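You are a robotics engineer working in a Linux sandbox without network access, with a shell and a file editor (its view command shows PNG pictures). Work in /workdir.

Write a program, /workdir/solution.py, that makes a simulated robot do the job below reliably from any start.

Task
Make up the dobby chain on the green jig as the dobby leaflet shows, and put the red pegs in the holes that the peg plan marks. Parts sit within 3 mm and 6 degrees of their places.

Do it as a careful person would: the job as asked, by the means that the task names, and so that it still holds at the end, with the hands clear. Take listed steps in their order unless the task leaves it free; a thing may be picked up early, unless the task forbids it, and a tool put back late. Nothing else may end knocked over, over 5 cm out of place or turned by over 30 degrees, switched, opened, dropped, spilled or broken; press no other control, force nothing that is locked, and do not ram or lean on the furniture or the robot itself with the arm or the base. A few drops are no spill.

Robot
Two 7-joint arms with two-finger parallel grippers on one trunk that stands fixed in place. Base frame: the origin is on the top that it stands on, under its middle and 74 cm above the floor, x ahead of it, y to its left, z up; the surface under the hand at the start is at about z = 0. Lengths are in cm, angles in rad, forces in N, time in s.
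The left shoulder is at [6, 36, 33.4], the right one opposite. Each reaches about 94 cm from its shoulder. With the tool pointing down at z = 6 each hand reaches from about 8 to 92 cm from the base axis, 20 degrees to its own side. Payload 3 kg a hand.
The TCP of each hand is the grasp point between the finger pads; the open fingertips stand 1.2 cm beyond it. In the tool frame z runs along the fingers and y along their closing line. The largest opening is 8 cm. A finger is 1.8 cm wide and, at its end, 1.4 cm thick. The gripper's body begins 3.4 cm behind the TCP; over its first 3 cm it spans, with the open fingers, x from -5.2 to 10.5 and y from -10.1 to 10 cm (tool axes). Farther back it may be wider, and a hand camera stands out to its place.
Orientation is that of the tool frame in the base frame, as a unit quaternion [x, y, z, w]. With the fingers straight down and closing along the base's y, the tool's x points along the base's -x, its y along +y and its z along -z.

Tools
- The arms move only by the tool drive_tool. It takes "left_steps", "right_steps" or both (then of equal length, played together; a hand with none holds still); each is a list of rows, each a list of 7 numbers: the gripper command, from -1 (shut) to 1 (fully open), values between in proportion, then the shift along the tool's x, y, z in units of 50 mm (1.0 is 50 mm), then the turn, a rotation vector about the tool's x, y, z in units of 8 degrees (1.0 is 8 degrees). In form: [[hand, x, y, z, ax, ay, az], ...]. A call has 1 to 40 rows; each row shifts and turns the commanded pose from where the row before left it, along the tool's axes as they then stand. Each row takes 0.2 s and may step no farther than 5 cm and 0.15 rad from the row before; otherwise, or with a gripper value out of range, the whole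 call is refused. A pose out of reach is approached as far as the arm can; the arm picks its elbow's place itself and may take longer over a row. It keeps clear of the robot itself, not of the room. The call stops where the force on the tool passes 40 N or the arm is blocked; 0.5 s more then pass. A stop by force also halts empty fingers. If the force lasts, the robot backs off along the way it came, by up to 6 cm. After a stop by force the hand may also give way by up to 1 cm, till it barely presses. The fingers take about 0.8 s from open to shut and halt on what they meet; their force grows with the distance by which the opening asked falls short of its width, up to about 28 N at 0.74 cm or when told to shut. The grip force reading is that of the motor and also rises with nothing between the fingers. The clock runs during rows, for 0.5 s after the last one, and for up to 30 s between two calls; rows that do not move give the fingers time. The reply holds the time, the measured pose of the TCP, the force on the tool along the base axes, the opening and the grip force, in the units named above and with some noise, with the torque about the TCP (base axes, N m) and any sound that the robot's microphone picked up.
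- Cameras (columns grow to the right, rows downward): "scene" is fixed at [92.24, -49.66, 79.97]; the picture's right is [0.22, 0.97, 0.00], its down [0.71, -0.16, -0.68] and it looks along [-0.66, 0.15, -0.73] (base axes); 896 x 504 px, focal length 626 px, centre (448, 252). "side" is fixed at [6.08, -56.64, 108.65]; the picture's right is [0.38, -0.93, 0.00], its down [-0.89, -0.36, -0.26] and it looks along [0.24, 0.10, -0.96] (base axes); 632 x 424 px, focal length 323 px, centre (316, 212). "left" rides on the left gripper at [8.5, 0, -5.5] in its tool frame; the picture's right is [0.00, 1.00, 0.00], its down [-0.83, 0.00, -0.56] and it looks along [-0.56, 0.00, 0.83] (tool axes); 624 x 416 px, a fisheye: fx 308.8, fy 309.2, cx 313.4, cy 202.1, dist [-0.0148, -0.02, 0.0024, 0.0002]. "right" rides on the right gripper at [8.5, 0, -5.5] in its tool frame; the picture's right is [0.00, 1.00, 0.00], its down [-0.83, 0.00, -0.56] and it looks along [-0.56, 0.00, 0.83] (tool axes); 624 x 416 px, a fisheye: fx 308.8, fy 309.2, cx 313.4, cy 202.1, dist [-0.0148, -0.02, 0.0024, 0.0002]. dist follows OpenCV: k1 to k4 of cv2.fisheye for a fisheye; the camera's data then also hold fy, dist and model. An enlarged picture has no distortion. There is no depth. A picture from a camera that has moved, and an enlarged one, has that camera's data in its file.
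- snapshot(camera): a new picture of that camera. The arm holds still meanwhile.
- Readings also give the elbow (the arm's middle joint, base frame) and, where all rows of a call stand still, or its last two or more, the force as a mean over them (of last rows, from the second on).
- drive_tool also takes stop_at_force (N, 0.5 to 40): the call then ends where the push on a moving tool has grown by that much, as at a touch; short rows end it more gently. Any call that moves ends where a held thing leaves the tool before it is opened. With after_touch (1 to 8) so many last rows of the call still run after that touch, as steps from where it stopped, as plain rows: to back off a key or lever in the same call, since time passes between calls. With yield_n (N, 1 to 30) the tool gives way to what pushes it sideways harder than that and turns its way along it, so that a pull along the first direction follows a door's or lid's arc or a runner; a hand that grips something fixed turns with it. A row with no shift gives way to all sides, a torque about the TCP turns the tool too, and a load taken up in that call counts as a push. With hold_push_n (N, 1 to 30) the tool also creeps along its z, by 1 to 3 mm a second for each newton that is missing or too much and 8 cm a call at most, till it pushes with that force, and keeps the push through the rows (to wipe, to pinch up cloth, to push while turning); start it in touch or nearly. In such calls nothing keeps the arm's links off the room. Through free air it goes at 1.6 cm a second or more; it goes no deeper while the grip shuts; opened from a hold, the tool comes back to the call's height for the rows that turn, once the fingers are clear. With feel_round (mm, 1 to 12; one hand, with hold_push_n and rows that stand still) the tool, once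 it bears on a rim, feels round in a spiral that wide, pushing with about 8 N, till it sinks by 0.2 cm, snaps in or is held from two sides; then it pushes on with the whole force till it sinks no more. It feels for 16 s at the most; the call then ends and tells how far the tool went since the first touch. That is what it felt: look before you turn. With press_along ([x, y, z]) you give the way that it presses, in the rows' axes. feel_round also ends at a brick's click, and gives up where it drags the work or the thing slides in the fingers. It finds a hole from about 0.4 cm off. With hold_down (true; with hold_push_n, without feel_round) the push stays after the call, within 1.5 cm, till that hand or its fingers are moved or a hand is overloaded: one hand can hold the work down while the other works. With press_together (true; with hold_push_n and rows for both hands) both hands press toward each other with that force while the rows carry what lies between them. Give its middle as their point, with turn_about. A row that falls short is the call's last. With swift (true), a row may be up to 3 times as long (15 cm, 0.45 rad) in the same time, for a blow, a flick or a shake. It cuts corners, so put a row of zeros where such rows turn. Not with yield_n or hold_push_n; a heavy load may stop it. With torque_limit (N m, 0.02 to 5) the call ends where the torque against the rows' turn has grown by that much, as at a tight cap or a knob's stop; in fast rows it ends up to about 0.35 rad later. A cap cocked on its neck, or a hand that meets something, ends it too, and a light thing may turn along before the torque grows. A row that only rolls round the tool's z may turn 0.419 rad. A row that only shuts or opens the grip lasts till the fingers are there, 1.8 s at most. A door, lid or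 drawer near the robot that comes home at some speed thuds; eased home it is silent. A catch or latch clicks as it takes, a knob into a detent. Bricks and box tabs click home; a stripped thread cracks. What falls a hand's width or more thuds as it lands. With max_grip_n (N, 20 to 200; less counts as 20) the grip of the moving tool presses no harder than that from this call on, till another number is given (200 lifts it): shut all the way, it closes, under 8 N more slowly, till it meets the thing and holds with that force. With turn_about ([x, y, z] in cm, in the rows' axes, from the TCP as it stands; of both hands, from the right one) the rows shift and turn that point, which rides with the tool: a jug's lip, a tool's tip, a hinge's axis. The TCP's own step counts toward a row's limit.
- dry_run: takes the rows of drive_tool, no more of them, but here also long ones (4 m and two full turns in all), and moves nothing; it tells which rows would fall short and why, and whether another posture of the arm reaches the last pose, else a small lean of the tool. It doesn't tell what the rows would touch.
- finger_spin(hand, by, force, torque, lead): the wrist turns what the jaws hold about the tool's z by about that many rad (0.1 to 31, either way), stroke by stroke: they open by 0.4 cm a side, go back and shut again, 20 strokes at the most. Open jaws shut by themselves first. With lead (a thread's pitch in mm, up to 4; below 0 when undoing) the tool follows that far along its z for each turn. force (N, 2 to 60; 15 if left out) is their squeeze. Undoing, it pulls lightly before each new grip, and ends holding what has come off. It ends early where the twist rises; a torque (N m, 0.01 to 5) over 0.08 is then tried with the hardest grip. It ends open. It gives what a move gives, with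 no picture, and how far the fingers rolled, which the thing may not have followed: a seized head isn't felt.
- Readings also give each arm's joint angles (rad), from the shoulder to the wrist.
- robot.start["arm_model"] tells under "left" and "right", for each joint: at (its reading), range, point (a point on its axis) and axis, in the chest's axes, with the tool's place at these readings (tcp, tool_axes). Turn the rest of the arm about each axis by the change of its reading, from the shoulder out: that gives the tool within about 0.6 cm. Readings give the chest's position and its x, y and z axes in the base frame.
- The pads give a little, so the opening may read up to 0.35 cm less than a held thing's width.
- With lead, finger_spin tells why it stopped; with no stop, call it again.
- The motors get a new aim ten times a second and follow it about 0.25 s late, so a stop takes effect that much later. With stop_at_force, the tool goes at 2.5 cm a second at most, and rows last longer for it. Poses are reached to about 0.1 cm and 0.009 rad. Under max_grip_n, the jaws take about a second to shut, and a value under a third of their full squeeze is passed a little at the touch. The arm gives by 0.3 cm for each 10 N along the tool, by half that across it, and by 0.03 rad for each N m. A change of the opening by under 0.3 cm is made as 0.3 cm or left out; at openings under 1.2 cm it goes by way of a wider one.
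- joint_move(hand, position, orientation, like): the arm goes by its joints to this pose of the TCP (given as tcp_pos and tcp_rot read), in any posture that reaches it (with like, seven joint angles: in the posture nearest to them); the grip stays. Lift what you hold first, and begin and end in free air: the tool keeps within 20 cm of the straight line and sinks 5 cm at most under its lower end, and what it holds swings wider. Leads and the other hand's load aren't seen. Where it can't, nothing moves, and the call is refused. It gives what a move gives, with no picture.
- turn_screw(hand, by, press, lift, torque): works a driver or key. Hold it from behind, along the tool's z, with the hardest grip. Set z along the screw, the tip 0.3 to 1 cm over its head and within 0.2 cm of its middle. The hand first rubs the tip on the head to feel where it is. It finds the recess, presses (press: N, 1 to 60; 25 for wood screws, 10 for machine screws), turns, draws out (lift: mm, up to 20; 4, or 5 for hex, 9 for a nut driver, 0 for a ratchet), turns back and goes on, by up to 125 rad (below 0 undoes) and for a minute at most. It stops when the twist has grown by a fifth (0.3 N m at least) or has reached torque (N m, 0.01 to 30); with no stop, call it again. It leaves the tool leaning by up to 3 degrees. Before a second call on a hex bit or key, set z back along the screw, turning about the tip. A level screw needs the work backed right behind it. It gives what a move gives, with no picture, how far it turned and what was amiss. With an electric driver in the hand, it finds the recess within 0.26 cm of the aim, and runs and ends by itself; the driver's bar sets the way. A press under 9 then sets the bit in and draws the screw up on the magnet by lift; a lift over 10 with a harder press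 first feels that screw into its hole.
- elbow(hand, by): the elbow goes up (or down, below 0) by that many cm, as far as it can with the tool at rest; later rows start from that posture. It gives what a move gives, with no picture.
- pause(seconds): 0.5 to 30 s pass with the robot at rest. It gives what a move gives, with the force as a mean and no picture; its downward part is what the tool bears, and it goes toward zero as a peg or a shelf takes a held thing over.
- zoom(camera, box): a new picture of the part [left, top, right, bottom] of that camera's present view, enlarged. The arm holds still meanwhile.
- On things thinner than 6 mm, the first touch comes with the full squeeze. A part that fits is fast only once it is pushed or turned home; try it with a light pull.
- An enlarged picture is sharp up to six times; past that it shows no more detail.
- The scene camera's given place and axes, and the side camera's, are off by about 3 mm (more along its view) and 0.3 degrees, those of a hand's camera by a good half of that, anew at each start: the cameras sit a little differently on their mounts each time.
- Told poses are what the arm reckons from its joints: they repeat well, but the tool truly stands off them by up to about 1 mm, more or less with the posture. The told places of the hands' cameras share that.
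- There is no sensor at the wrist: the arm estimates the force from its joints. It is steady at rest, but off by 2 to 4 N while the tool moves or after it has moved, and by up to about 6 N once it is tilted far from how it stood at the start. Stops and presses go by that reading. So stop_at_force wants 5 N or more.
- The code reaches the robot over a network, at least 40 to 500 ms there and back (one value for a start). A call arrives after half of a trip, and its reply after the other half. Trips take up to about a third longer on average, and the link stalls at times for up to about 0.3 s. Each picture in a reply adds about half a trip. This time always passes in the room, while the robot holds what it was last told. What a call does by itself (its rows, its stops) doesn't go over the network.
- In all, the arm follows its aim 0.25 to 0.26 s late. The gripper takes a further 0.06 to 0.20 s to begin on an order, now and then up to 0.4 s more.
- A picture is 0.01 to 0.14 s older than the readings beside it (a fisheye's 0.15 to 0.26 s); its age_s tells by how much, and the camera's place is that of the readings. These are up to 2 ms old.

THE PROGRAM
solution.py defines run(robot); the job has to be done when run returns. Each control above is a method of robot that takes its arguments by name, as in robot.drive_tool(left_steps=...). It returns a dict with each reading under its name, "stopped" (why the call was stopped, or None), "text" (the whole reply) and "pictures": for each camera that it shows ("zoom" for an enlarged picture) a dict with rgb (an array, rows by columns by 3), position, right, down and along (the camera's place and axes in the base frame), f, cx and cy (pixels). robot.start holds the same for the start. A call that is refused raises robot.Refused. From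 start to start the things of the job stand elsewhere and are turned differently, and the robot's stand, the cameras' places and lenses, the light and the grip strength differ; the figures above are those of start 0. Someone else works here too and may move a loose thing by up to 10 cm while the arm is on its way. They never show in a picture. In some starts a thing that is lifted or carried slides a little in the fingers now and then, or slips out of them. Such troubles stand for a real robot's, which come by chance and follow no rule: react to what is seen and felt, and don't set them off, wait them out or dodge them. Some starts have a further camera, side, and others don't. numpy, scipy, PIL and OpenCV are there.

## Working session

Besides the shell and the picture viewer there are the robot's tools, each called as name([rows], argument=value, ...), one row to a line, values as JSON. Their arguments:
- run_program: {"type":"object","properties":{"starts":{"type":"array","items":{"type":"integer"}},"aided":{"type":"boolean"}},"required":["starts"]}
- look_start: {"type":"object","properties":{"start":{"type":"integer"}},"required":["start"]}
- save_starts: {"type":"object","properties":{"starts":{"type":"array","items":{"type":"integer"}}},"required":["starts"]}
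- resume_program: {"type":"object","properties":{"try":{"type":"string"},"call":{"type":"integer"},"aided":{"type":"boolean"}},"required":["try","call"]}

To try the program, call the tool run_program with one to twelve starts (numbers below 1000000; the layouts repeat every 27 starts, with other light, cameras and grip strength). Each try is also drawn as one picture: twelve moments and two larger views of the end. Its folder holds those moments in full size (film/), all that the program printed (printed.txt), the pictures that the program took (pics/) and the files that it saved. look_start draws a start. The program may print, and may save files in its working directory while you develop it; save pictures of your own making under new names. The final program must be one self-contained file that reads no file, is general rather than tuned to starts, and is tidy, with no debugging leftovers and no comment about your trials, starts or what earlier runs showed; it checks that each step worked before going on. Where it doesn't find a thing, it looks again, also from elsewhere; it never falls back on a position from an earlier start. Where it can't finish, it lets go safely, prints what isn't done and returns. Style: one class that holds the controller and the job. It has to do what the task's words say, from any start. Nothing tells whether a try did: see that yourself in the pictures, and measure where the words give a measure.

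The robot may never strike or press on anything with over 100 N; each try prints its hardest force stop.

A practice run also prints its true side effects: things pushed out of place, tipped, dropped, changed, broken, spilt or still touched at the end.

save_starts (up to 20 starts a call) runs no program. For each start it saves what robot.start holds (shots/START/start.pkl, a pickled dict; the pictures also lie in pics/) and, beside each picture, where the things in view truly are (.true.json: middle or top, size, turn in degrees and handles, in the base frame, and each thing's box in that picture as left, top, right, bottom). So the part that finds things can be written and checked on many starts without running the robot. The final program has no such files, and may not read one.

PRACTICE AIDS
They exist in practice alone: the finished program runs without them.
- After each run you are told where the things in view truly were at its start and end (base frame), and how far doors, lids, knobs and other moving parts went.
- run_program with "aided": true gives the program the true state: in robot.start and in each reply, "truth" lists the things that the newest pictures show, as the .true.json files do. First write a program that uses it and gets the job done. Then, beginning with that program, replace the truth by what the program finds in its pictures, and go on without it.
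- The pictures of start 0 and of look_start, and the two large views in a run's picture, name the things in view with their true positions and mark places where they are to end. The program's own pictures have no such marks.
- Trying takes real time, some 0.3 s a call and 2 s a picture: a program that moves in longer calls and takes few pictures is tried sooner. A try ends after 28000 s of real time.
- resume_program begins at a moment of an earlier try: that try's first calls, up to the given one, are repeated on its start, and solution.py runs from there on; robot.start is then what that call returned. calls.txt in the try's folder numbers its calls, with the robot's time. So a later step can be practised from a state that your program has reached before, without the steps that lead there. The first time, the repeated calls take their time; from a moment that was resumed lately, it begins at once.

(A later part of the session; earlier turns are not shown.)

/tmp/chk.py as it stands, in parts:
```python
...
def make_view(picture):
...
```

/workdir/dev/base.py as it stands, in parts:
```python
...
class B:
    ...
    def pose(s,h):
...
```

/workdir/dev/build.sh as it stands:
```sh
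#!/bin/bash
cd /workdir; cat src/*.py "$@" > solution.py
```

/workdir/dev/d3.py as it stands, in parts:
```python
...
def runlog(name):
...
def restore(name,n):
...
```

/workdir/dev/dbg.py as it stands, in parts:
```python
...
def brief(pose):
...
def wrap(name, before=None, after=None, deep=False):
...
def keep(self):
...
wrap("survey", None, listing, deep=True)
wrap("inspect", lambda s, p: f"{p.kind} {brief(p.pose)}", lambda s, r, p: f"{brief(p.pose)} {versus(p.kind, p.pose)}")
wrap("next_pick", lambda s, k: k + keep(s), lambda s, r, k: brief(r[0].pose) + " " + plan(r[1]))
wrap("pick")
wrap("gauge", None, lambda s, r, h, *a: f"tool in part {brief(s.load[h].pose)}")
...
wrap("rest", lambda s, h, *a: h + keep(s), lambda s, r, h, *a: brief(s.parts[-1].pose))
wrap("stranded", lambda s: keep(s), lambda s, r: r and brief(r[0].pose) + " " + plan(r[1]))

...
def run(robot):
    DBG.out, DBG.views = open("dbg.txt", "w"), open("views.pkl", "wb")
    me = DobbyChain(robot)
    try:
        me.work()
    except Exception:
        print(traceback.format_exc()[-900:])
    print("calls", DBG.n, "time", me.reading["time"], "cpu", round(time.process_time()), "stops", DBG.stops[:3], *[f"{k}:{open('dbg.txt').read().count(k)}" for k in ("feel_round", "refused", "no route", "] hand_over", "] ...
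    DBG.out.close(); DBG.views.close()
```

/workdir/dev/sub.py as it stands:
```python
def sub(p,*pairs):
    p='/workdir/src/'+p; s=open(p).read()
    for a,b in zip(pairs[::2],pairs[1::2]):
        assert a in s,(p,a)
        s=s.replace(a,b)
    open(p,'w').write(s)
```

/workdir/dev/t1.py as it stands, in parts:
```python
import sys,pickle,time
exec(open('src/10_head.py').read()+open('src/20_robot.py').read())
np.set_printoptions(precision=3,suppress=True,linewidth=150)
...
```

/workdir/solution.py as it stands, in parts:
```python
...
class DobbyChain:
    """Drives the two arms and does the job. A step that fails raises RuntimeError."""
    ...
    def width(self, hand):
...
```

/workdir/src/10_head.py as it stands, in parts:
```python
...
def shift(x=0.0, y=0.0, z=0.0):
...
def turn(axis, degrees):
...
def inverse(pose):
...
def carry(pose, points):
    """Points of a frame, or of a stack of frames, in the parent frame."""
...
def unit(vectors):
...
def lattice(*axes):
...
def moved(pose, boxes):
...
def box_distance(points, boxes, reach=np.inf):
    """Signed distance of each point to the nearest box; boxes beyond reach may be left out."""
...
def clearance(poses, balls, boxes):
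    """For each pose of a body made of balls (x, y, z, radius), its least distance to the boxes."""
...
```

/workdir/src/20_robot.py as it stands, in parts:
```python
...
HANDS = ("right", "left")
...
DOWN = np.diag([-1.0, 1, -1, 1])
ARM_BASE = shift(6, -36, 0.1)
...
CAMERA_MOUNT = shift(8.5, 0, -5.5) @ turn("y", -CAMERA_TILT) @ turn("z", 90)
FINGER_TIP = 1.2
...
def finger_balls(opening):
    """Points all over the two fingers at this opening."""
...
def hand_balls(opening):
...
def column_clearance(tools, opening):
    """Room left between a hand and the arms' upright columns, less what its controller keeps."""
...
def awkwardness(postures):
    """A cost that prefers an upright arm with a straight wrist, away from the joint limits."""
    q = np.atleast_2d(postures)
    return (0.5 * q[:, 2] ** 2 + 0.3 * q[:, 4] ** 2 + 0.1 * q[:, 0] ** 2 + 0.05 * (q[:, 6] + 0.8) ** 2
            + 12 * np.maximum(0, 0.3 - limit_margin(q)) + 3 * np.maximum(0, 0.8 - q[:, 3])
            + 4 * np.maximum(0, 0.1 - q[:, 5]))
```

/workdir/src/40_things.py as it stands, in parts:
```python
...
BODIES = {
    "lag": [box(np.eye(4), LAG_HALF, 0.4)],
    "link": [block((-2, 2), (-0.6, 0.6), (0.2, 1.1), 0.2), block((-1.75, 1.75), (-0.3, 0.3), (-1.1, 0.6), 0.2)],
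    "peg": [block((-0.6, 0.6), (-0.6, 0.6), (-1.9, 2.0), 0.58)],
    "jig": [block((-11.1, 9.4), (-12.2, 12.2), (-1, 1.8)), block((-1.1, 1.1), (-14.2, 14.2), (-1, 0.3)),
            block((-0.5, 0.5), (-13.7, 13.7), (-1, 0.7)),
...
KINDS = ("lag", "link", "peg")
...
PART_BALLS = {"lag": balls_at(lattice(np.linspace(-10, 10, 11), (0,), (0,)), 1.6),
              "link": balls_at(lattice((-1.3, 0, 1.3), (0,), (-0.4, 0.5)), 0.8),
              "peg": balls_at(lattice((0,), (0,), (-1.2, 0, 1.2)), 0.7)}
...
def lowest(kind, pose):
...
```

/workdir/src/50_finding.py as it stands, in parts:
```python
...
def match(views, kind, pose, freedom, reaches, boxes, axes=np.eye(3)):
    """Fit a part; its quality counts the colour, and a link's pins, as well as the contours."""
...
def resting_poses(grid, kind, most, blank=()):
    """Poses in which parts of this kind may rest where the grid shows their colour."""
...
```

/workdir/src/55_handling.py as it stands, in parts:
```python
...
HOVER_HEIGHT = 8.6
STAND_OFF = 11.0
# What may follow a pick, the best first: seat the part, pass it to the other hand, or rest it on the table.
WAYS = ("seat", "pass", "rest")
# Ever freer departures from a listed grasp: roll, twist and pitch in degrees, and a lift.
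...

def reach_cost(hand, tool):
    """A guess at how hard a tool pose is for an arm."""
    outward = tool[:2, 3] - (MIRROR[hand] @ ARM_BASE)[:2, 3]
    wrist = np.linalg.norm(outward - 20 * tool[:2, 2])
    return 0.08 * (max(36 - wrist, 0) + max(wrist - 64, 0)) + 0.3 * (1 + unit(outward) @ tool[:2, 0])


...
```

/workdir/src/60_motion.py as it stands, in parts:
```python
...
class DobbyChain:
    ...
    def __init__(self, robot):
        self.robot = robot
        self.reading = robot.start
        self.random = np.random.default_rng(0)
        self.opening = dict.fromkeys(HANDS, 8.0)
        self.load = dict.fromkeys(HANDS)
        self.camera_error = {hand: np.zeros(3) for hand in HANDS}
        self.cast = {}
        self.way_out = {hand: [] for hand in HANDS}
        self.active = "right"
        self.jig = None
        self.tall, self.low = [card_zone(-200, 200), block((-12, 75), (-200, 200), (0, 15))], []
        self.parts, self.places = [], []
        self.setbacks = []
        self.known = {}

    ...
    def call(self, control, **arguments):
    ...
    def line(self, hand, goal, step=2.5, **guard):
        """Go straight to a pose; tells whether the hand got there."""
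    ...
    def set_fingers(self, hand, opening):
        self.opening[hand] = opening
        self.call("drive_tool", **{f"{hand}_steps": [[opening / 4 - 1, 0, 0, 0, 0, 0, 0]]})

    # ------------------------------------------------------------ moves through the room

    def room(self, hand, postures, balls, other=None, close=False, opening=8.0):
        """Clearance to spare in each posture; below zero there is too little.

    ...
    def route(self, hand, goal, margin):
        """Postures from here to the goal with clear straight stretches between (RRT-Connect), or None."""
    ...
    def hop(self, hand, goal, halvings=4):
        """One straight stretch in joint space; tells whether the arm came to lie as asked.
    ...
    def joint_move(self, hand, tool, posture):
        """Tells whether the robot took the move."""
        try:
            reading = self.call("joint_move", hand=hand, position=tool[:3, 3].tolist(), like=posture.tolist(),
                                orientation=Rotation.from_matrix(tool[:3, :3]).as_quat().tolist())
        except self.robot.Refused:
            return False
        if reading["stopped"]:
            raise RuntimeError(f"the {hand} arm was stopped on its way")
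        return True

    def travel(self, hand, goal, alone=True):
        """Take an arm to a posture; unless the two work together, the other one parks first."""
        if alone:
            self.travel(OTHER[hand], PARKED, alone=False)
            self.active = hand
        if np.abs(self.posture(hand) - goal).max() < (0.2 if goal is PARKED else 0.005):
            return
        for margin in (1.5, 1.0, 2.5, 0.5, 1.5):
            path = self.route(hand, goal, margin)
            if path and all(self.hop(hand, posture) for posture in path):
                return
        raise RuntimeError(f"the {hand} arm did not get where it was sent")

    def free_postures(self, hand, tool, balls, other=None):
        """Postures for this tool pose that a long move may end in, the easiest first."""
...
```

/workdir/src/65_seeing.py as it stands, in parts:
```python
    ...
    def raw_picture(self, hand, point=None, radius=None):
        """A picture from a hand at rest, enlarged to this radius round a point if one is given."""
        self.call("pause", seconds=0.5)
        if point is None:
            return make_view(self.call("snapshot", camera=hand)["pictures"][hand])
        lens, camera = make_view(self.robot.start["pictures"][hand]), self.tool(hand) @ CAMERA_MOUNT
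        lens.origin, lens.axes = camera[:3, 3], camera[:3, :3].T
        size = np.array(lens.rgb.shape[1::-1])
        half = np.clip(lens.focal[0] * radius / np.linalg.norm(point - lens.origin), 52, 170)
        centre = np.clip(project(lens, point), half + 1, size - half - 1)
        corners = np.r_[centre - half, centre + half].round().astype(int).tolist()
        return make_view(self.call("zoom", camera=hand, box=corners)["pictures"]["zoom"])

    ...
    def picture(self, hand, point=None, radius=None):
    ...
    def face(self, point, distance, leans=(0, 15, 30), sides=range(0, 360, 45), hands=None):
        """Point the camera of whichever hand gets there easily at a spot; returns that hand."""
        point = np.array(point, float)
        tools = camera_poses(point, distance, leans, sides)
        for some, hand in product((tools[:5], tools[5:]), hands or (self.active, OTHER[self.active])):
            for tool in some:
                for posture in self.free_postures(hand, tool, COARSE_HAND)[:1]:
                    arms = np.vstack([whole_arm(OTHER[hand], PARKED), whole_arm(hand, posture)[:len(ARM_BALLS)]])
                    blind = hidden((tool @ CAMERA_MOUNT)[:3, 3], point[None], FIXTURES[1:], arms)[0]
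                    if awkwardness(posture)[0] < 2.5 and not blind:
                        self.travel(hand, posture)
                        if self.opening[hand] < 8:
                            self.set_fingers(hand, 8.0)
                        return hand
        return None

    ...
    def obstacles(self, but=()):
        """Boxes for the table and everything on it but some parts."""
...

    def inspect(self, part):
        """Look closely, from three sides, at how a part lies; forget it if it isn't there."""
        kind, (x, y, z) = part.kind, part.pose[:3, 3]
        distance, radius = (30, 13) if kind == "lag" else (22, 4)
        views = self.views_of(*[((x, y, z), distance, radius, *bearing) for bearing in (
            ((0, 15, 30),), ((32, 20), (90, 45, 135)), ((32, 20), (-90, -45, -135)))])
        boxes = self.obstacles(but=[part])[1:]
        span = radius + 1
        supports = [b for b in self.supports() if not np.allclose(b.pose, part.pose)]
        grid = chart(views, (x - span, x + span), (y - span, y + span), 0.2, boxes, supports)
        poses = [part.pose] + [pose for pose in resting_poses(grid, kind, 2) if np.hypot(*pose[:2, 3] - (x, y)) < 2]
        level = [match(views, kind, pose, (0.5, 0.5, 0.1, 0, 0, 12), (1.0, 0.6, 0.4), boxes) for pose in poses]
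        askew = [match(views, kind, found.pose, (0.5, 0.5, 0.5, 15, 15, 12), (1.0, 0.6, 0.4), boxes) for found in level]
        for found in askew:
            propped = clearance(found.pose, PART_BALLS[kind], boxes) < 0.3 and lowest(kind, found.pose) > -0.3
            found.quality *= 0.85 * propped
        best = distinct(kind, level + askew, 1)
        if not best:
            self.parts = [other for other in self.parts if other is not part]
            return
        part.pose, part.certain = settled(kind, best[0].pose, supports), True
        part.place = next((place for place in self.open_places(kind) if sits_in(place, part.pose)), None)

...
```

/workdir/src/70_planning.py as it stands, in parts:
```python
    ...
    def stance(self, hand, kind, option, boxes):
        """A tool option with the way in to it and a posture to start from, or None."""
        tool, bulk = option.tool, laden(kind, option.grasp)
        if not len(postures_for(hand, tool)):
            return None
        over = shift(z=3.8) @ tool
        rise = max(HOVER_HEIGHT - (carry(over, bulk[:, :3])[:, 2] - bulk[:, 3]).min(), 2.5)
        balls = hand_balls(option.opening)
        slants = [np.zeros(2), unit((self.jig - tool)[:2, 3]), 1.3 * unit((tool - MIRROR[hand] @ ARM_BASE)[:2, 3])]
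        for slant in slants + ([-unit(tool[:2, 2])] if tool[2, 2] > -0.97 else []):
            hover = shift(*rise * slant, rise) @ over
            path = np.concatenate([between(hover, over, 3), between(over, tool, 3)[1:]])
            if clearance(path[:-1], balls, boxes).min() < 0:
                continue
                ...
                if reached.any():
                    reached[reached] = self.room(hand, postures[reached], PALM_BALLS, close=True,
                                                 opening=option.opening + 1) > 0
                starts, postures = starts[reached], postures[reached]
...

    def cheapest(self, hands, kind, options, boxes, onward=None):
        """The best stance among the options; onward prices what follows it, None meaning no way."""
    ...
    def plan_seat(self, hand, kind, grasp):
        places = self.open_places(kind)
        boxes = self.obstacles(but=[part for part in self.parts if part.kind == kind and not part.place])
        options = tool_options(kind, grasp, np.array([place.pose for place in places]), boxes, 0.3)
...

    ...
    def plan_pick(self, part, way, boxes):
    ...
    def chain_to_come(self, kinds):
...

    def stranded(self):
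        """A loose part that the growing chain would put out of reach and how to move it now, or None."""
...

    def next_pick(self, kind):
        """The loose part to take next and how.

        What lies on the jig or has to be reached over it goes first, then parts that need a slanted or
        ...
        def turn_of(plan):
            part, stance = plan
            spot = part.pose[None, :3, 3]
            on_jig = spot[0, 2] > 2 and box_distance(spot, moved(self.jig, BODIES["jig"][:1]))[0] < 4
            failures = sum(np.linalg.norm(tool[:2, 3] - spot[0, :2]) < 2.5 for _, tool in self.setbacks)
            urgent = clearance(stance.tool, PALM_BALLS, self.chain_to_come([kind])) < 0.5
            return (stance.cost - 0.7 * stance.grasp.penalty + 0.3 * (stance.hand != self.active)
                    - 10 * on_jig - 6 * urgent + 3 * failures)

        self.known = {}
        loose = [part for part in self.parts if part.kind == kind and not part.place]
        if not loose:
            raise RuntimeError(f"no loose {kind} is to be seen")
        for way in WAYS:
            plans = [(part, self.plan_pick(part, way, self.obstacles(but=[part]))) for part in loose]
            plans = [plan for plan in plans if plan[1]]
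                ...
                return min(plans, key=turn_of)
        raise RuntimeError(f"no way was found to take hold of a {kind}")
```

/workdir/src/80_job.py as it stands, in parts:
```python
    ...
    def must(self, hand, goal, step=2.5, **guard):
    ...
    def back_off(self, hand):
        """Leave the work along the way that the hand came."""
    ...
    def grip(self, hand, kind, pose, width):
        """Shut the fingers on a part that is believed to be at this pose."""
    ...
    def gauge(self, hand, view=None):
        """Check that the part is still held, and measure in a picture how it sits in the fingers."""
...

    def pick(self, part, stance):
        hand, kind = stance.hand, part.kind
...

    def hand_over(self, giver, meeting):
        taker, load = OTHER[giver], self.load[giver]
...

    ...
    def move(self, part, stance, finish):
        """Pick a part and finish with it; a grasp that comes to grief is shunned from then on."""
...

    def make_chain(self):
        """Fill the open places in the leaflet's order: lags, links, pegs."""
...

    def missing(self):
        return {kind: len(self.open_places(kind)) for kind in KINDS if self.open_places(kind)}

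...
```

```bash
cd /workdir; cat src/50_finding.py
```

```text
# ---------------------------------------------------------------- finding things in pictures

def outline(view, pose, model, boxes):
    """Points along a model's visible contours, their outward normals and their pieces."""
    points, normals, owners, first = [], [], [], None
    for number, part in enumerate(model):
        corners = carry(pose, part.corners)
        if part.normal is not None and unit(view.origin - corners[0]) @ pose[:3, :3] @ part.normal < 0.2:
            continue
        cone = ConvexHull(np.vstack([view.origin, corners]), qhull_options="QJ")
        rim = (cone.simplices == 0).any(1)
        if not rim.any():
            continue
        start, end = corners[np.sort(cone.simplices[rim])[:, 1:].T - 1]
        lengths = np.linalg.norm(np.cross(end - start, unit(start - view.origin)), axis=1) + 1e-9
        reached = np.cumsum(lengths)
        along = np.arange(part.spacing / 2, reached[-1], part.spacing)
        edge = np.searchsorted(reached, along)
        spots = end[edge] + (start - end)[edge] * ((reached[edge] - along) / lengths[edge])[:, None]
        outward = cone.equations[rim, :3]
        free = np.ones(len(spots), bool)
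        if first is None:
            first = outward
        elif part.normal is None:
            free = ((spots - view.origin) @ first.T).max(1) > 0.06
        points.append(spots[free])
        normals.append(outward[edge][free])
        owners.append(np.full(free.sum(), number))
    if not points:
        return np.zeros((0, 3)), np.zeros((0, 3)), np.zeros(0, int)
    points, normals, owners = (np.concatenate(values) for values in (points, normals, owners))
    seen = visible(view, points, boxes)
    return points[seen], normals[seen], owners[seen]


def edges_near(view, points, normals, colours, reach):
    """The offsets and strengths of the best few edges along each normal, and their tolerance."""
    pixel = np.linalg.norm(points - view.origin, axis=1) / view.focal[0]
    span = np.maximum(reach / 12, 1.2 * pixel)
    step = np.maximum(reach / 24, span / 3)
    steps = np.arange(-24, 25)
    offsets = steps * step[:, None]
    centre = project(view, points)
    rate = (project(view, points + 0.01 * normals) - centre) / 0.01

    def profile(image, gap, rows=slice(None)):
        places = (offsets + gap * span[:, None])[rows]
        return sample(image, centre[rows, None] + places[..., None] * rate[rows, None])

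    inner, outer = profile(view.smooth, -1), profile(view.smooth, 1)
    change = np.linalg.norm(inner - outer, axis=-1) / (inner.mean((1, 2))[:, None] + 40)
    change = ndimage.gaussian_filter1d(change, 1.0, axis=1)
    agreement = np.zeros_like(change)
    for colour in set(colours):
        rows = colours == colour
        agreement[rows] = profile(view.maps[colour], -2, rows) - profile(view.maps[colour], 2, rows)
    strength = change / (change + 0.2) * (0.2 + 0.8 * ramp(agreement, 0, 0.4))
    before, here, after = change[:, :-2], change[:, 1:-1], change[:, 2:]
    peaks = (here >= before) & (here > after) & (np.abs(offsets[:, 1:-1]) < reach + span[:, None])
    places = offsets[:, 1:-1] + step[:, None] * (before - after) / (2 * (before + after) - 4 * here - 1e-9)
    strength = np.where(peaks, strength[:, 1:-1], 0)
    best = np.argsort(-strength, axis=1)[:, :4]
    return (np.take_along_axis(np.where(peaks, places, 0), best, 1), np.take_along_axis(strength, best, 1),
            np.maximum(span, reach / 6))


def fit(views, pose, model, freedom, reaches, boxes=(), axes=np.eye(3)):
    """Shift and turn a model, about its origin, till its contours lie on edges in the pictures.

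    freedom gives the doubt in each of three shifts (cm) and three turns (degrees) along the
    columns of axes; edges are sought within each of the reaches in turn. Returns the pose, the
    mean match of the contour points from 0 to 1 and their number.
    """
    scale = np.array(freedom) * np.r_[1, 1, 1, np.full(3, np.pi / 180)]
    basis = (np.kron(np.eye(2), axes) * scale)[:, scale > 0]
    random = np.random.default_rng(0)
    total = np.zeros(basis.shape[1])
    names = np.array([part.colour for part in model])
    quality = count = 0
    for reach in reaches:
        found = []
        for view in views:
            points, normals, owners = outline(view, pose, model, boxes)
            if len(points):
                rates = np.c_[normals, np.cross(points - pose[:3, 3], normals)] @ basis
                found.append((rates, *edges_near(view, points, normals, names[owners], reach)))
        if not found:
            return Record(pose=pose, quality=0.0, count=0)
        rates, places, strengths, tolerance = (np.concatenate(values) for values in zip(*found))
        count, rows = len(rates), np.arange(len(rates))
        trials = random.normal(size=(40, len(total))) * np.minimum(1, 0.4 * reach / (rates.std(0) + 1e-9))
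        trials[0] = 0
        for width in (3, 2, 1.4, 1, 1, 1):
            misses = places - (trials @ rates.T)[..., None]
            closeness = 1 / (1 + (misses / (width * tolerance[:, None])) ** 2)
            chosen = (strengths * closeness).argmax(2)
            near = np.take_along_axis(closeness, chosen[..., None], 2)[..., 0]
            match = strengths[rows, chosen] * near
            weights = match * near / (width * tolerance) ** 2
            normal = (weights[:, None] * rates.T) @ rates + 0.5 * np.eye(len(total))
            pull = (weights * places[rows, chosen]) @ rates - 0.5 * total
            trials = np.linalg.solve(normal, pull[..., None])[..., 0]
        best = np.argmax(match.sum(1) - 0.5 * ((trials + total) ** 2).sum(1))
        total, quality = total + trials[best], match[best].mean()
        way = basis @ trials[best]
        pose = shift(*way[:3]) @ pose
        pose[:3, :3] = Rotation.from_rotvec(way[3:]).as_matrix() @ pose[:3, :3]
    return Record(pose=pose, quality=quality, count=count)


def ground_height(points, supports):
    """The height of the highest support under each point."""
    height = np.zeros(points.shape[:-1])
    for b in supports:
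        local = (points - b.pose[:3, 3]) @ b.pose[:3, :3]
        over = np.all(np.abs(local[..., :2]) < b.half[:2], -1)
        height[over] = np.maximum(height[over], b.pose[2, 3] + b.half[2])
    return height


def chart(views, xs, ys, cell, boxes=(), supports=()):
    """A grid over the table, with the weight that each view has in each cell."""
    x, y = np.meshgrid(np.arange(*xs, cell), np.arange(*ys, cell), indexing="ij")
    points = np.stack([x, y, 0 * x], -1)
    points[..., 2] = ground_height(points, supports)
    stride = max(1, int(0.6 / cell))
    coarse = points[::stride, ::stride] + (0, 0, 1.2)
    weights = []
    for view in views:
        steep = ramp(-unit(coarse - view.origin)[..., 2], 0.45, 1.0)
        weight = cv2.erode((steep * visible(view, coarse, boxes)).astype(np.float32), np.ones((3, 3)))
        weights.append(np.kron(weight, np.ones((stride, stride), np.float32))[:len(x), :x.shape[1]])
    return Record(points=points, cell=cell, views=views, weights=weights)


def sweep(grid, colour, height):
    """How much each cell, at this height over its ground, has the colour in the views that see it."""
    total = np.zeros(grid.points.shape[:2], np.float32)
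    for view, weight in zip(grid.views, grid.weights):
        if weight.any():
            part = ndimage.find_objects((weight > 0).astype(int))[0]
            pixels = project(view, grid.points[part] + (0, 0, height))
            total[part] += weight[part] * sample(view.maps[colour], pixels)
    return total / np.maximum(sum(grid.weights), 0.1)


def patches(grid, image, size, rim, yaws, least, most, open_back=False):
    """Poses of the best rectangles of this size that are filled in the image and have an empty rim."""
    half = int((np.hypot(*size) / 2 + 1.5 * rim) / grid.cell)
    x, y = np.mgrid[-half:half + 1, -half:half + 1] * grid.cell
    scores = []
    for yaw in np.radians(yaws):
        along, across = x * np.cos(yaw) + y * np.sin(yaw), y * np.cos(yaw) - x * np.sin(yaw)
        outside = np.maximum(np.abs(along) - size[0] / 2, np.abs(across) - size[1] / 2)
        inside = ramp(outside, grid.cell / 2, -grid.cell / 2)
        around = (outside > rim / 3) & (outside < rim * 4 / 3) & ~(open_back & (along > size[0] / 2))
        scores.append(cv2.filter2D(image, -1, inside / inside.sum() - around / around.sum(),
                                   borderType=cv2.BORDER_CONSTANT))
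    best, yaw = np.max(scores, 0), np.array(yaws)[np.argmax(scores, 0)]
    poses = []
    while len(poses) < most and best.max() > least:
        cell = np.unravel_index(best.argmax(), best.shape)
        poses.append(shift(*grid.points[cell]) @ turn("z", yaw[cell]))
        local = (grid.points - poses[-1][:3, 3]) @ poses[-1][:3, :3]
        best[np.all(np.abs(local[..., :2]) < np.array(size) * 0.6 + 0.5, -1)] = 0
    return poses


def colour_share(views, kind, pose, boxes):
    """How much the middle of a part in this pose shows the part's colour."""
    corners = MODELS[kind][0].corners
    points = carry(pose, (corners + corners.mean(0)) / 2)
    shares = [sample(view.maps[COLOURS[kind]], project(view, points)[None])[0, visible(view, points, boxes)]
              for view in views]
    return np.concatenate(shares + [[0.0]]).mean()


def pin_evidence(views, pose, boxes):
    """Along a link's pins, the number of points that stand out as a streak less those that don't."""
    points = carry(pose, lattice((-1.5, 1.5), (0,), np.linspace(-0.9, -0.05, 6)))
    body = moved(pose, [block((-1.9, 1.9), (-0.6, 0.6), (0.2, 1.1))])
    evidence = 0.0
    for view in views:
        seen = points[visible(view, points, [*boxes, *body])]
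        if len(seen):
            across = unit(np.cross(seen - view.origin, pose[:3, 2] + 0.05 * pose[:3, 0]))
            spots = seen[:, None] + across[:, None] * np.array([-0.36, 0.36, -0.11, 0, 0.11])[:, None]
            colours = np.log(sample(view.smooth, project(view, spots)) + 20)
            colours -= 0.6 * colours.mean(-1, keepdims=True)
            streak = ((colours[:, 2:] - colours[:, :1]) * (colours[:, 2:] - colours[:, 1:2])).sum(-1).max(1)
            evidence += (2 * ramp(np.sqrt(np.maximum(streak, 0)), 0.1, 0.4) - 1).sum()
    return evidence


def match(views, kind, pose, freedom, reaches, boxes, axes=np.eye(3)):
    """Fit a part; its quality counts the colour, and a link's pins, as well as the contours."""
    if kind == "peg":
        freedom = np.array(freedom) * np.r_[1, 1, 1, np.abs(pose[:3, 2] @ axes) < 0.9]
    found = fit(views, pose, MODELS[kind], freedom, reaches, boxes, axes)
    found.quality *= ramp(colour_share(views, kind, found.pose, boxes), 0, 0.7) * ramp(found.count, 0, 20)
    if kind == "link":
        lead = pin_evidence(views, found.pose, boxes) - pin_evidence(views, found.pose @ LINK_FLIP, boxes)
        found.quality *= np.interp(lead, (-5, -1.5, 20), (0.3, 1, 1.2))
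    return found


def held_part(view, tool, load):
    """The pose of a part in the fingers, or None where the picture doesn't make it out.

    The pose that is believed stands unless it fits badly and one in which the part has slid fits well.
    """
    def best_of(poses):
        return max((match([view], kind, pose, (0.4, 0.1, 0.4, play, 8, play), (0.8, 0.4, 0.2), (), axes)
                    for pose in poses), key=lambda found: found.quality)

    kind, play, axes, believed = load.kind, 4 * (load.width > 3), tool[:3, :3], tool @ inverse(load.pose)
    firm = match([view], kind, believed, (0.2, 0.08, 0.1, play, 3, play), (0.4, 0.25, 0.2), (), axes)
    if firm.quality < (0.55 if kind == "lag" else 0.33):
        swung = best_of(tool @ shift(z=0.7) @ turn("y", pitch) @ shift(z=-0.7) @ inverse(load.pose)
                        for pitch in (0, -45, -20, 20, 45)).pose
        slid = best_of([swung, *(pose @ alike for pose in (believed, swung) for alike in LOOK_ALIKES[kind])])
        if slid.quality > max(0.43, firm.quality + 0.13):
            return slid.pose
    return firm.pose if firm.quality > 0.22 else None


def facing(views, pose, boxes):
    """The views that look down on a spot."""
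    point = pose[None, :3, 3] + (0, 0, 0.8)
    return [view for view in views if unit(view.origin - point)[0, 2] > 0.5 and visible(view, point, boxes)[0]]


def resting_poses(grid, kind, most, blank=()):
    """Poses in which parts of this kind may rest where the grid shows their colour."""
    poses = []
    for height, size, rests in RESTS[kind]:
        image = sweep(grid, COLOURS[kind], height) * (box_distance(grid.points, blank) > 0)
        yaws = range(0, 180, 180 if size[0] == size[1] else 3 if kind == "lag" else 15)
        for spot in patches(grid, image, size, 0.6, yaws, 0.2, most):
            poses += [spot @ rest for rest in rests if lowest(kind, spot @ rest) > -0.1]
    return poses


def distinct(kind, matches, most):
    """The best matches that don't overlap; a part counts as upright unless another way fits better."""
    kept = []
    for found in sorted(matches, key=lambda m: -m.quality * (1.4 if kind == "lag" and m.pose[2, 2] > 0.9 else 1)):
        middle = carry(found.pose, MODELS[kind][0].corners).mean(0, keepdims=True)
        taken = [b for other in kept for b in moved(other.pose, BODIES[kind])]
        if found.quality > 0.3 and len(kept) < most and box_distance(middle, taken)[0] > 0.5:
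            kept.append(found)
    return kept


def find_jig(views):
    grid = chart(views, (0, 60), (-80, 50), 0.5)
    spots = patches(grid, sweep(grid, "green", 1.8), (20.5, 24.4), 3, range(-12, 13, 6), 0.4, 1)
    return spots[0] @ shift(0.85) if spots else None


def find_cards(views, jig):
    """The leaflet and the peg plan, by the lower edges of their faces."""
    x, y = jig[:2, 3]
    grid = chart(views, (x + 10, x + 42), (y - 54, y + 46), 0.4, FIXTURES[1:])
    pale, cards = sweep(grid, "pale", 0.3), {}
    for name, (_, wide) in CARD_SIZES.items():
        for spot in patches(grid, pale, (3, wide), 2, range(-36, 37, 3), 0.2, 1, open_back=True):
            found = fit(views, spot @ shift(-1.5), MODELS[name], (1.5, 1.5, 0, 0, 0, 5), (2.5, 1.0, 0.4), FIXTURES[1:])
            if found.quality > 0.35:
                cards[name] = found.pose
                pale[np.abs(carry(inverse(found.pose), grid.points)[..., 1]) < wide / 2 + 1] = 0
    return cards


def find_racks(views, jig):
    x, y = jig[:2, 3]
    grid = chart(views, (x - 28, x + 28), (y - 54, y + 20), 0.4, FIXTURES[1:])
    spots = patches(grid, sweep(grid, "brown", 2.3), (21, 7.9), 1.2, range(0, 180, 5), 0.3, 2)
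    return [fit(views, spot, MODELS["rack"], (1, 1, 0, 0, 0, 4), (1.0, 0.4), FIXTURES[1:]).pose for spot in spots]


def read_marks(view, plan):
    """Which holes the plan marks, by row and column, or None unless every mark is plain to see."""
    points = carry(plan, PLAN_MARKS[:, None] + ring(0.7, 0) @ CARD_FACE[:3, :3].T)
    red = sample(view.maps["red"], project(view, points)).mean(1)
    if visible(view, points).all() and np.all(np.abs(red - 0.5) > 0.25) and red.max() > 0.5:
        return red.reshape(4, 6) > 0.5
    return None


def settled(kind, pose, supports):
    """A measured pose made exact where it is all but one of the ways to rest on flat ground."""
    ground = ground_height(pose[None, :3, 3], supports)[0]
    for rest in [rest for _, _, rests in RESTS[kind] for rest in rests]:
        spun = pose @ (np.array([turn("z", yaw) for yaw in range(360)]) if kind == "peg" else np.eye(4)[None])
        near = spun[np.argmax(spun[:, 2, :3] @ rest[2, :3])]
        way = near[:3, :3] @ rest[:3, :3].T
        upright = way[2, 2] > np.cos(np.radians(1.5 if kind == "lag" else 6))
        if upright and abs(pose[2, 3] - ground - rest[2, 3]) < 0.35 and ground + lowest(kind, rest) > -0.1:
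            exact = turn("z", np.degrees(np.arctan2(way[1, 0], way[0, 0]))) @ rest
            exact[:3, 3] = *pose[:2, 3], ground + rest[2, 3]
            return exact
    return shift(z=max(0.0, -lowest(kind, pose))) @ pose


# Spots round the jig over which the table is surveyed.
SURVEY_SPOTS = ((0, 0), (12, -16), (12, -41), (-14, -42), (-16, -17), (-16, 8), (-12, 32), (10, 34), (12, 9))
```

```bash
cd /workdir; cp -r src dev/src_023; cat > /tmp/e1.py <<'EOF'
exec(open('dev/sub.py').read())
sub('20_robot.py',
"""            + 4 * np.maximum(0, 0.1 - q[:, 5]))""",
"""            + 4 * np.maximum(0, 0.1 - q[:, 5]) + 7 * np.maximum(0, -0.85 - q[:, 1]))""")
sub('55_handling.py',
"""STAND_OFF = 11.0
""", """STAND_OFF = 11.0
DRAW = 4.0
""",
"""def reach_cost(hand, tool):""",
'''def leeway(points, boxes):
    """How free a part at these points lies of the arms' columns and of what rises beside it."""
    column = np.hypot(points[:, 0] - ARM_BASE[0, 3], np.abs(points[:, 1]) + ARM_BASE[1, 3])
    walls = [b for b in boxes if b.pose[2, 3] + np.abs(b.pose[2, :3]) @ b.half + b.rounding > points[0, 2]]
    return np.minimum(np.minimum(column - 12, 1.5 * box_distance(points, walls)), 6)


def finger_spots(kind, pose, boxes):
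    """Where a fingertip can draw a part toward more leeway: spot, draw, cost and whether it is on the part."""
    body, radius = carry(pose, PART_BALLS[kind][:, :3]), PART_BALLS[kind][0, 3]
    for heading in range(0, 360, 20):
        frame = shift(*pose[:2, 3], lowest(kind, pose)) @ turn("z", heading)
        before, *after = leeway(carry(frame, lattice((0, DRAW / 2, DRAW), (0,), (0.4,))), boxes)
        gain, draw = np.mean(after) - before, DRAW * frame[:3, 0]
        if min(after) > before and gain > 0.3:
            along, across, _ = carry(inverse(frame), body).T
            for side in np.linspace(across.min() - 0.6, across.max() + 0.6, 7):
                reach = (radius + 1.25) ** 2 - (across - side) ** 2
                back = (along - np.sqrt(np.abs(reach)))[reach > 0].min()
                yield carry(frame, [(back, side, 0.25)])[0], draw, abs(side) - gain, False
            for spot in np.unique(np.c_[along, across, np.full(len(body), 0.75)].round(1), axis=0):
                yield carry(frame, [spot])[0], draw, 2.5 + 0.5 * np.hypot(*spot[:2]) - gain, True


def nudge_options(kind, pose, boxes):
    """Tool poses that set one fingertip of the open hand behind a part or on it, each with its draw."""
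    yaw, pitch, side = lattice(range(0, 360, 10), (0, -14, -26, 15, 30, 44), (-1, 1)).T
    attitudes = np.array([turn("z", a) @ DOWN @ turn("y", b) for a, b in zip(yaw, pitch)])
    edges = np.c_[-0.8 * np.sign(pitch), 4.7 * side, np.full(len(side), FINGER_TIP)]
    middles = edges * (0, 1, 0.4)
    balls, options = hand_balls(8.0), []
    for spot, draw, cost, on_top in sorted(finger_spots(kind, pose, boxes), key=lambda entry: entry[2]):
        tools = attitudes.copy()
        tools[:, :2, 3] = spot[:2] - np.einsum("nij,nj->ni", tools[:, :2, :3], edges if on_top else middles)
        tools[:, 2, 3] = spot[2] - carry(attitudes, finger_balls(8.0)[:, :3])[..., 2].min(1)
        for share in (0, 0.5, 1):
            others = boxes + moved(pose, BODIES[kind] if share == 0 and not on_top else [])
            tools = tools[column_clearance(shift(*share * draw) @ tools, 8.0) > 0]
            if len(tools):
                tools = tools[clearance(shift(*share * draw) @ tools, balls, others) > 0.05]
        options += [Record(tool=tool, grasp=Record(pose=inverse(pose) @ tool, penalty=0.0), opening=8.0, draw=draw,
                           cost=cost + 3 * (1 + tool[2, 2]) - 0.5 * abs(unit(draw) @ tool[:3, 1])) for tool in tools]
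        if len(options) > 150:
            break
    return options


def reach_cost(hand, tool):''')
sub('65_seeing.py',
"""                    if awkwardness(posture)[0] < 2.5 and not blind:
                        self.travel(hand, posture)
                        if self.opening[hand] < 8:
                            self.set_fingers(hand, 8.0)
                        return hand
""", """                    if awkwardness(posture)[0] < 2.5 and not blind and self.reach(hand, posture):
                        self.open_wide(hand)
                        return hand
""",
'''    def inspect(self, part):
        """Look closely, from three sides, at how a part lies; forget it if it isn't there."""''',
'''    def inspect(self, part, stray=2.0):
        """Look closely, from three sides, at how a part lies; forget it if it isn't there within stray."""''',
"""        distance, radius = (30, 13) if kind == "lag" else (22, 4)
""", """        distance, radius = (30, 11 + stray) if kind == "lag" else (22, 2 + stray)
""",
"""        poses = [part.pose] + [pose for pose in resting_poses(grid, kind, 2) if np.hypot(*pose[:2, 3] - (x, y)) < 2]
""", """        poses = [part.pose] + [pose for pose in resting_poses(grid, kind, 2) if np.hypot(*pose[:2, 3] - (x, y)) < stray]
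""")
sub('60_motion.py',
'''    def travel(self, hand, goal, alone=True):
        """Take an arm to a posture; unless the two work together, the other one parks first."""
''', '''    def reach(self, hand, goal, alone=True):
        """Take an arm to a posture and tell whether it got there; unless they work together, the other parks."""
''',
"""            return
        for margin in (1.5, 1.0, 2.5, 0.5, 1.5):
            path = self.route(hand, goal, margin)
            if path and all(self.hop(hand, posture) for posture in path):
                return
        raise RuntimeError(f"the {hand} arm did not get where it was sent")
""", """            return True
        for margin in (1.5, 1.0, 2.5, 0.5, 1.5):
            path = self.route(hand, goal, margin)
            if path and all(self.hop(hand, posture) for posture in path):
                return True
        return False

    def travel(self, hand, goal, alone=True):
        if not self.reach(hand, goal, alone):
            raise RuntimeError(f"the {hand} arm did not get where it was sent")
""",
"""        self.call("drive_tool", **{f"{hand}_steps": [[opening / 4 - 1, 0, 0, 0, 0, 0, 0]]})
""", """        self.call("drive_tool", **{f"{hand}_steps": [[opening / 4 - 1, 0, 0, 0, 0, 0, 0]]})

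    def open_wide(self, hand):
        if self.opening[hand] < 8:
            self.set_fingers(hand, 8.0)
""")
s=open('src/70_planning.py').read()
a=s.index('    def stranded(self):'); b=s.index('    def next_pick(self, kind):')
s=s[:a]+'''    def loose(self, *kinds):
        return [part for part in self.parts if part.kind in kinds and not part.place]

    def on_jig(self, part):
        return part.pose[2, 3] > 2 and box_distance(part.pose[None, :3, 3], moved(self.jig, BODIES["jig"][:1]))[0] < 4

    def stranded(self, part):
        """Whether a loose part is in the way of the growing chain, or would be put out of reach by it."""
        earlier = KINDS[:KINDS.index(part.kind)]
        if box_distance(part.pose[None, :3, 3], moved(self.jig, BODIES["jig"][:1]))[0] > 11:
            return False
        if self.on_jig(part) and self.chain_to_come(earlier):
            return True
        self.known = {}
        soon = self.obstacles(but=[part] + self.loose(*earlier)) + self.chain_to_come(earlier)
        late = self.obstacles(but=self.loose(*KINDS)) + self.chain_to_come([*earlier, part.kind])
        return not (self.plan_pick(part, "seat", soon) or self.plan_pick(part, "rest", late))

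    def hemming(self, part):
        """The seated lag beside a part that is the least work to take out, after all that sits in it."""
        stacks = [[other for kind in ("peg", "link") for other in self.parts if other.kind == kind and other.place
                   and any(slot is lag.place.pose for slot, _ in other.place.holes)] + [lag]
                  for lag in self.parts if lag.kind == "lag" and lag.place
                  and box_distance(part.pose[None, :3, 3], moved(lag.pose, BODIES["lag"]))[0] < 2]
        return min(stacks, key=len, default=[])

'''+s[b:]
open('src/70_planning.py','w').write(s)
sub('70_planning.py',
"""                                                 opening=option.opening + 1) > 0""",
"""                                                 opening=min(option.opening + 1, 8)) > 0""",
'''        """The loose part to take next and how.
''','''        """The loose part to take next and how, or None.
''',
"""            spot = part.pose[None, :3, 3]
            on_jig = spot[0, 2] > 2 and box_distance(spot, moved(self.jig, BODIES["jig"][:1]))[0] < 4
            failures = sum(np.linalg.norm(tool[:2, 3] - spot[0, :2]) < 2.5 for _, tool in self.setbacks)
""","""            failures = sum(np.linalg.norm((tool - part.pose)[:2, 3]) < 2.5 for _, tool in self.setbacks)
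""",
"10 * on_jig", "10 * self.on_jig(part)",
"""        loose = [part for part in self.parts if part.kind == kind and not part.place]
        if not loose:
            raise RuntimeError(f"no loose {kind} is to be seen")
""","",
"for part in loose]","for part in self.loose(kind)]",
"""        raise RuntimeError(f"no way was found to take hold of a {kind}")
""","""        return None
""",
"""self.obstacles(but=[part for part in self.parts if part.kind == kind and not part.place])""","self.obstacles(but=self.loose(kind))")
s=open('src/80_job.py').read()
a=s.index('    def pick(self, part, stance):'); b=s.index('    def hand_over(')
s=s[:a]+'''    def approach(self, part, stance, opening):
        """Look at a part afresh and bring the hand over it; returns the tool pose to go down to."""
        hand, kind = stance.hand, part.kind
        self.travel(hand, stance.posture)
        self.open_wide(hand)
        view = self.picture(hand, *(() if kind == "lag" else (part.pose[:3, 3], 5)))
        found = match([view], kind, part.pose, (0.4, 0.4, 0, 0, 0, 5), (0.8, 0.3, 0.15), self.obstacles(but=[part])[1:])
        if found.quality < 0.3:
            raise RuntimeError(f"a {kind} is no longer where it was seen")
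        moved_by, part.pose = found.pose @ inverse(part.pose), found.pose
        self.set_fingers(hand, opening)
        self.way_out[hand] = [moved_by @ stance.over, stance.hover]
        self.must(hand, moved_by @ stance.over)
        return moved_by @ stance.tool

    def pick(self, part, stance):
        hand, tool = stance.hand, self.approach(part, stance, stance.opening + stance.gap)
        self.must(hand, tool, 0.4, stop_at_force=8)
        self.grip(hand, part.kind, tool @ stance.skew @ inverse(tool) @ part.pose, stance.grasp.width)
        self.parts = [other for other in self.parts if other is not part]
        self.back_off(hand)
        self.gauge(hand)

    def nudge(self, part, stance):
        """Draw a part along with one fingertip, pressing lightly where that has come down on it."""
        hand, tool = stance.hand, self.approach(part, stance, 8.0)
        self.setbacks.append((hand, stance.tool))
        self.line(hand, tool, 0.2, stop_at_force=6)
        start = shift(z=-0.12 * bool(self.reading["stopped"])) @ self.tool(hand)
        self.line(hand, start)
        self.line(hand, shift(*stance.draw) @ start, 0.4, stop_at_force=12)
        self.way_out[hand][0] = shift(z=3.8) @ self.tool(hand)
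        self.back_off(hand)
        part.pose = shift(*stance.draw / 2) @ part.pose
        self.inspect(part, DRAW)

'''+s[b:]
a=s.index('    def make_chain(self):'); b=s.index('    def missing(')
s=s[:a]+'''    def set_aside(self, part):
        """Move a part to a clear spot of the table; tells whether it could be taken hold of."""
        self.known = {}
        stance = self.plan_pick(part, "rest", self.obstacles(but=[part]))
        if stance:
            self.move(part, stance, self.rest)
        return stance is not None

    def dislodge(self, part):
        """Set a part aside, if need be after drawing it out or taking out a lag; tells whether that worked."""
        for _ in range(5):
            if not any(other is part for other in self.parts):
                raise RuntimeError(f"a {part.kind} got out of sight")
            if self.set_aside(part):
                return True
            boxes, hemming = self.obstacles(but=[part]), self.hemming(part)
            stance = self.cheapest(HANDS, part.kind, nudge_options(part.kind, part.pose, boxes), boxes)
            if stance:
                self.nudge(part, stance)
            elif not (hemming and all(self.set_aside(other) for other in hemming)):
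                break
        return False

    def make_chain(self):
        """Fill the open places in the leaflet's order: lags, links, pegs."""
        for part in self.loose(*KINDS):
            if self.stranded(part):
                self.dislodge(part)
        for _ in range(2 * sum(self.missing().values()) + 2):
            if not self.missing():
                break
            kind = next(iter(self.missing()))
            if not self.loose(kind):
                raise RuntimeError(f"no loose {kind} is to be seen")
            plan = self.next_pick(kind)
            if plan:
                self.move(*plan, self.deliver)
            elif not any(self.dislodge(part) for part in self.loose(kind)):
                raise RuntimeError(f"no way was found to take hold of a {kind}")

'''+s[b:]
open('src/80_job.py','w').write(s)
d=open('dev/dbg.py').read()
d=d.replace('''lambda s, r, k: brief(r[0].pose) + " " + plan(r[1]))''','''lambda s, r, k: r and brief(r[0].pose) + " " + plan(r[1]))''')
d=d.replace('''wrap("stranded", lambda s: keep(s), lambda s, r: r and brief(r[0].pose) + " " + plan(r[1]))''',
'''wrap("dislodge", lambda s, p: f"{p.kind} {brief(p.pose)}" + keep(s), lambda s, r, p: r)
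wrap("set_aside", lambda s, p: f"{p.kind} {brief(p.pose)}" + keep(s), lambda s, r, p: r)
wrap("nudge", lambda s, p, st: f"{st.hand} draw {st.draw} cost {st.cost:.1f} tool {brief(st.tool)}", lambda s, r, p, st: brief(p.pose))''')
d=d.replace('lambda s, p: f"{p.kind} {brief(p.pose)}", lambda s, r, p: f"{brief(p.pose)} {versus','lambda s, p, *a: f"{p.kind} {brief(p.pose)}", lambda s, r, p, *a: f"{brief(p.pose)} {versus')
d=d.replace('wrap("pick")','wrap("pick", lambda s, p, st: plan(st))')
d=d.replace('"] hand_over", ','"] hand_over", "] nudge done", ')
open('dev/dbg.py','w').write(d)
EOF
python3 /tmp/e1.py; cat > dev/n1.py <<'EOF'
# nudge plans for logged states
exec(open('/workdir/dev/d3.py').read())
for a in sys.argv[1:]:
    name,n=a.split(':'); c=restore(name,int(n))
    for part in c.loose(*KINDS):
        if np.hypot(part.pose[0,3]-6,part.pose[1,3]+36)>14: continue
        boxes=c.obstacles(but=[part]); t=time.time(); O=nudge_options(part.kind,part.pose,boxes); t1=time.time()-t
        st=c.cheapest(HANDS,part.kind,O,boxes)
        print(a,part.kind,part.pose[:3,3],part.pose[2,:3],len(O),f'{t1:.1f}s {time.time()-t:.1f}s')
        if st:
            F=carry(st.tool,[(0,4.7,1),(0,-4.7,1)]); f=F[np.argmin(np.linalg.norm(F-part.pose[:3,3],axis=1))]
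            print('   ',st.hand,'finger',f,'draw',st.draw,f'cost {st.cost:.1f} price {st.price:.1f}','z',st.tool[:3,2],'y',st.tool[:3,1])
EOF
python3 dev/n1.py 023_start18:95 023_start18:800 023_start13:800 023_start23:930
```

```text
023_start18:95 peg [ 13.33 -44.63   1.8 ] [0. 0. 1.] 0 0.2s 0.2s
023_start18:95 peg [ 17.33 -31.97   0.6 ] [-1.  0.  0.] 5 0.3s 0.4s
    left finger [ 17.71 -31.46   1.21] draw [2.   3.46 0.  ] cost 0.8 price 1.6 z [-0.24  0.   -0.97] y [-0. -1.  0.]
023_start18:800 peg [ 17.33 -31.98   0.6 ] [-1.  0.  0.] 0 0.4s 0.4s
023_start13:800 link [ 13.28 -27.59   1.1 ] [0. 0. 1.] 9 0.3s 0.3s
    left finger [ 10.89 -25.37   1.02] draw [ 3.76 -1.37  0.  ] cost 0.6 price 1.5 z [-0.53 -0.45 -0.72] y [-0.64  0.77  0.  ]
023_start23:930 link [ 12.47 -25.93   1.1 ] [ 0.  0. -1.] 83 0.4s 0.4s
    left finger [  9.6  -24.77   0.81] draw [ 3.76 -1.37  0.  ] cost -0.9 price 0.1 z [-0.   -0.44 -0.9 ] y [ 1. -0.  0.]
```

```bash
cd /workdir; cat > /tmp/e2.py <<'EOF'
exec(open('dev/sub.py').read())
sub('60_motion.py',"        self.cast = {}\n","        self.cast, self.lens = {}, {}\n")
sub('65_seeing.py',
"""            return make_view(self.call("snapshot", camera=hand)["pictures"][hand])
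        lens, camera = make_view(self.robot.start["pictures"][hand]), self.tool(hand) @ CAMERA_MOUNT
""","""            self.lens[hand] = self.call("snapshot", camera=hand)["pictures"][hand]
            return make_view(self.lens[hand])
        lens, camera = make_view(self.lens[hand]), self.tool(hand) @ CAMERA_MOUNT
""")
EOF
python3 /tmp/e2.py; dev/build.sh dev/dbg.py; tail -3 runs/023_start13/calls.txt | cut -c1-150; tail -3 runs/023_start23/calls.txt | cut -c1-150; grep -n 'no way was' runs/023_start13/dbg.txt | head -1
```

```text
1044 2385.8 s joint_move
1045 2388.8 s joint_move
1046 2392.8 s joint_move
1685 3195.4 s zoom
1686 3201.8 s joint_move
1687 3204.4 s joint_move
836:[745] !! next_pick no way was found to take hold of a link
```

resume_program(try="023_start13", call=745, aided=true)

```text
start 13: the program ran to its end; ended at 1969 s after 204 calls; force stops 0; side effects: none; picture: runs/024_start13/film.png
truly, at the start (base frame, cm): dobby lag middle [20.6, 25.0, 0.9], turned 17.0 degrees; dobby lag middle [46.6, 10.0, 0.9], turned -102.0 degrees; dobby lag middle [28.1, 36.3, 0.9], turned -11.0 degrees; dobby lag middle [31.1, 45.9, 0.9], turned 4.0 degrees; brass link middle [15.0, -26.1, 1.1], turned -139.0 degrees; brass link middle [35.9, -21.2, 1.1], turned -70.0 degrees; brass link middle [11.4, -19.5, 1.1], turned 114.0 degrees; brass link middle [48.9, -6.7, 1.1], turned -40.0 degrees; brass link middle [9.2, -14.0, 1.1], turned -91.0 degrees; brass link middle [46.7, -21.3, 1.1], turned 72.0 degrees; dobby peg middle [24.2, -34.5, 1.8], turned -142.0 degrees; dobby peg middle [15.3, -10.9, 1.8], turned -55.0 degrees; dobby peg middle [32.9, -33.7, 1.8], turned 117.0 degrees; dobby peg middle [16.5, 2.2, 1.8], turned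 -34.0 degrees; dobby peg middle [25.9, -6.3, 1.8], turned -6.0 degrees; dobby peg middle [20.0, 16.5, 1.8], turned -6.0 degrees
truly, at the end (base frame, cm): dobby lag middle [40.1, 7.0, 2.7], turned 90.0 degrees; dobby lag middle [31.3, 7.0, 2.7], turned -90.0 degrees; dobby lag middle [26.9, 7.0, 2.7], turned -90.0 degrees; dobby lag middle [35.7, 7.0, 2.7], turned -90.0 degrees; brass link middle [13.3, -27.6, 1.1], turned 21.0 degrees; brass link middle [29.1, 16.6, 3.4], turned -89.0 degrees; brass link middle [37.9, -2.5, 3.4], turned -91.0 degrees; brass link middle [33.5, -2.6, 3.4], turned -90.0 degrees; brass link middle [37.9, 16.6, 3.4], turned 89.0 degrees; brass link middle [29.1, -2.6, 3.4], turned 91.0 degrees; dobby peg middle [24.2, -34.5, 1.8], turned -142.0 degrees; dobby peg middle [15.3, -10.9, 1.8], turned -55.0 degrees; dobby peg middle [32.9, -33.7, 1.8], turned 117.0 degrees; dobby peg middle [16.5, 2.2, 1.8], turned -34.0 degrees; dobby peg middle [25.9, -6.3, 1.8], turned -6.0 degrees; dobby peg middle [20.0, 16.5, 1.8], turned -6.0 degrees
Setback: the green jig was not found.
Setback: the green jig was not found.
Setback: the green jig was not found.
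Setback: the green jig was not found.
Setback: the green jig was not found.
Setback: the green jig was not found.
Not done: the chain was not begun.
calls 204 time 1968.8 cpu 10 stops [] feel_round:0 refused:0 no route:0 ] hand_over:0 ] nudge done:0 ] survey done:0
```

```bash
cd /workdir; cat > dev/mkres.py <<'EOF'
# mkres.py run n [extra.py]: solution.py that goes on from a logged state (practice only)
exec(open('/workdir/dev/d3.py').read())
name,n=sys.argv[1],int(sys.argv[2])
d=[s for s in runlog(name).states if s['n']<=n][-1]
keep={k:d[k] for k in ('jig','tall','low','parts','places','cast','camera_error')}
import base64
open('/workdir/dev/res.py','w').write(f'''

_init = DobbyChain.__init__
def init(self, robot):
    import base64
    _init(self, robot)
    vars(self).update(pickle.loads(base64.b64decode({base64.b64encode(pickle.dumps(keep))!r})))
    self.opening = {{h: self.width(h) for h in HANDS}}
DobbyChain.__init__ = init
''')
os.system('cd /workdir; dev/build.sh dev/dbg.py dev/res.py '+' '.join(sys.argv[3:]))
EOF
python3 dev/mkres.py 023_start13 745; wc solution.py
```

```text
  2039  12840 123158 solution.py
```

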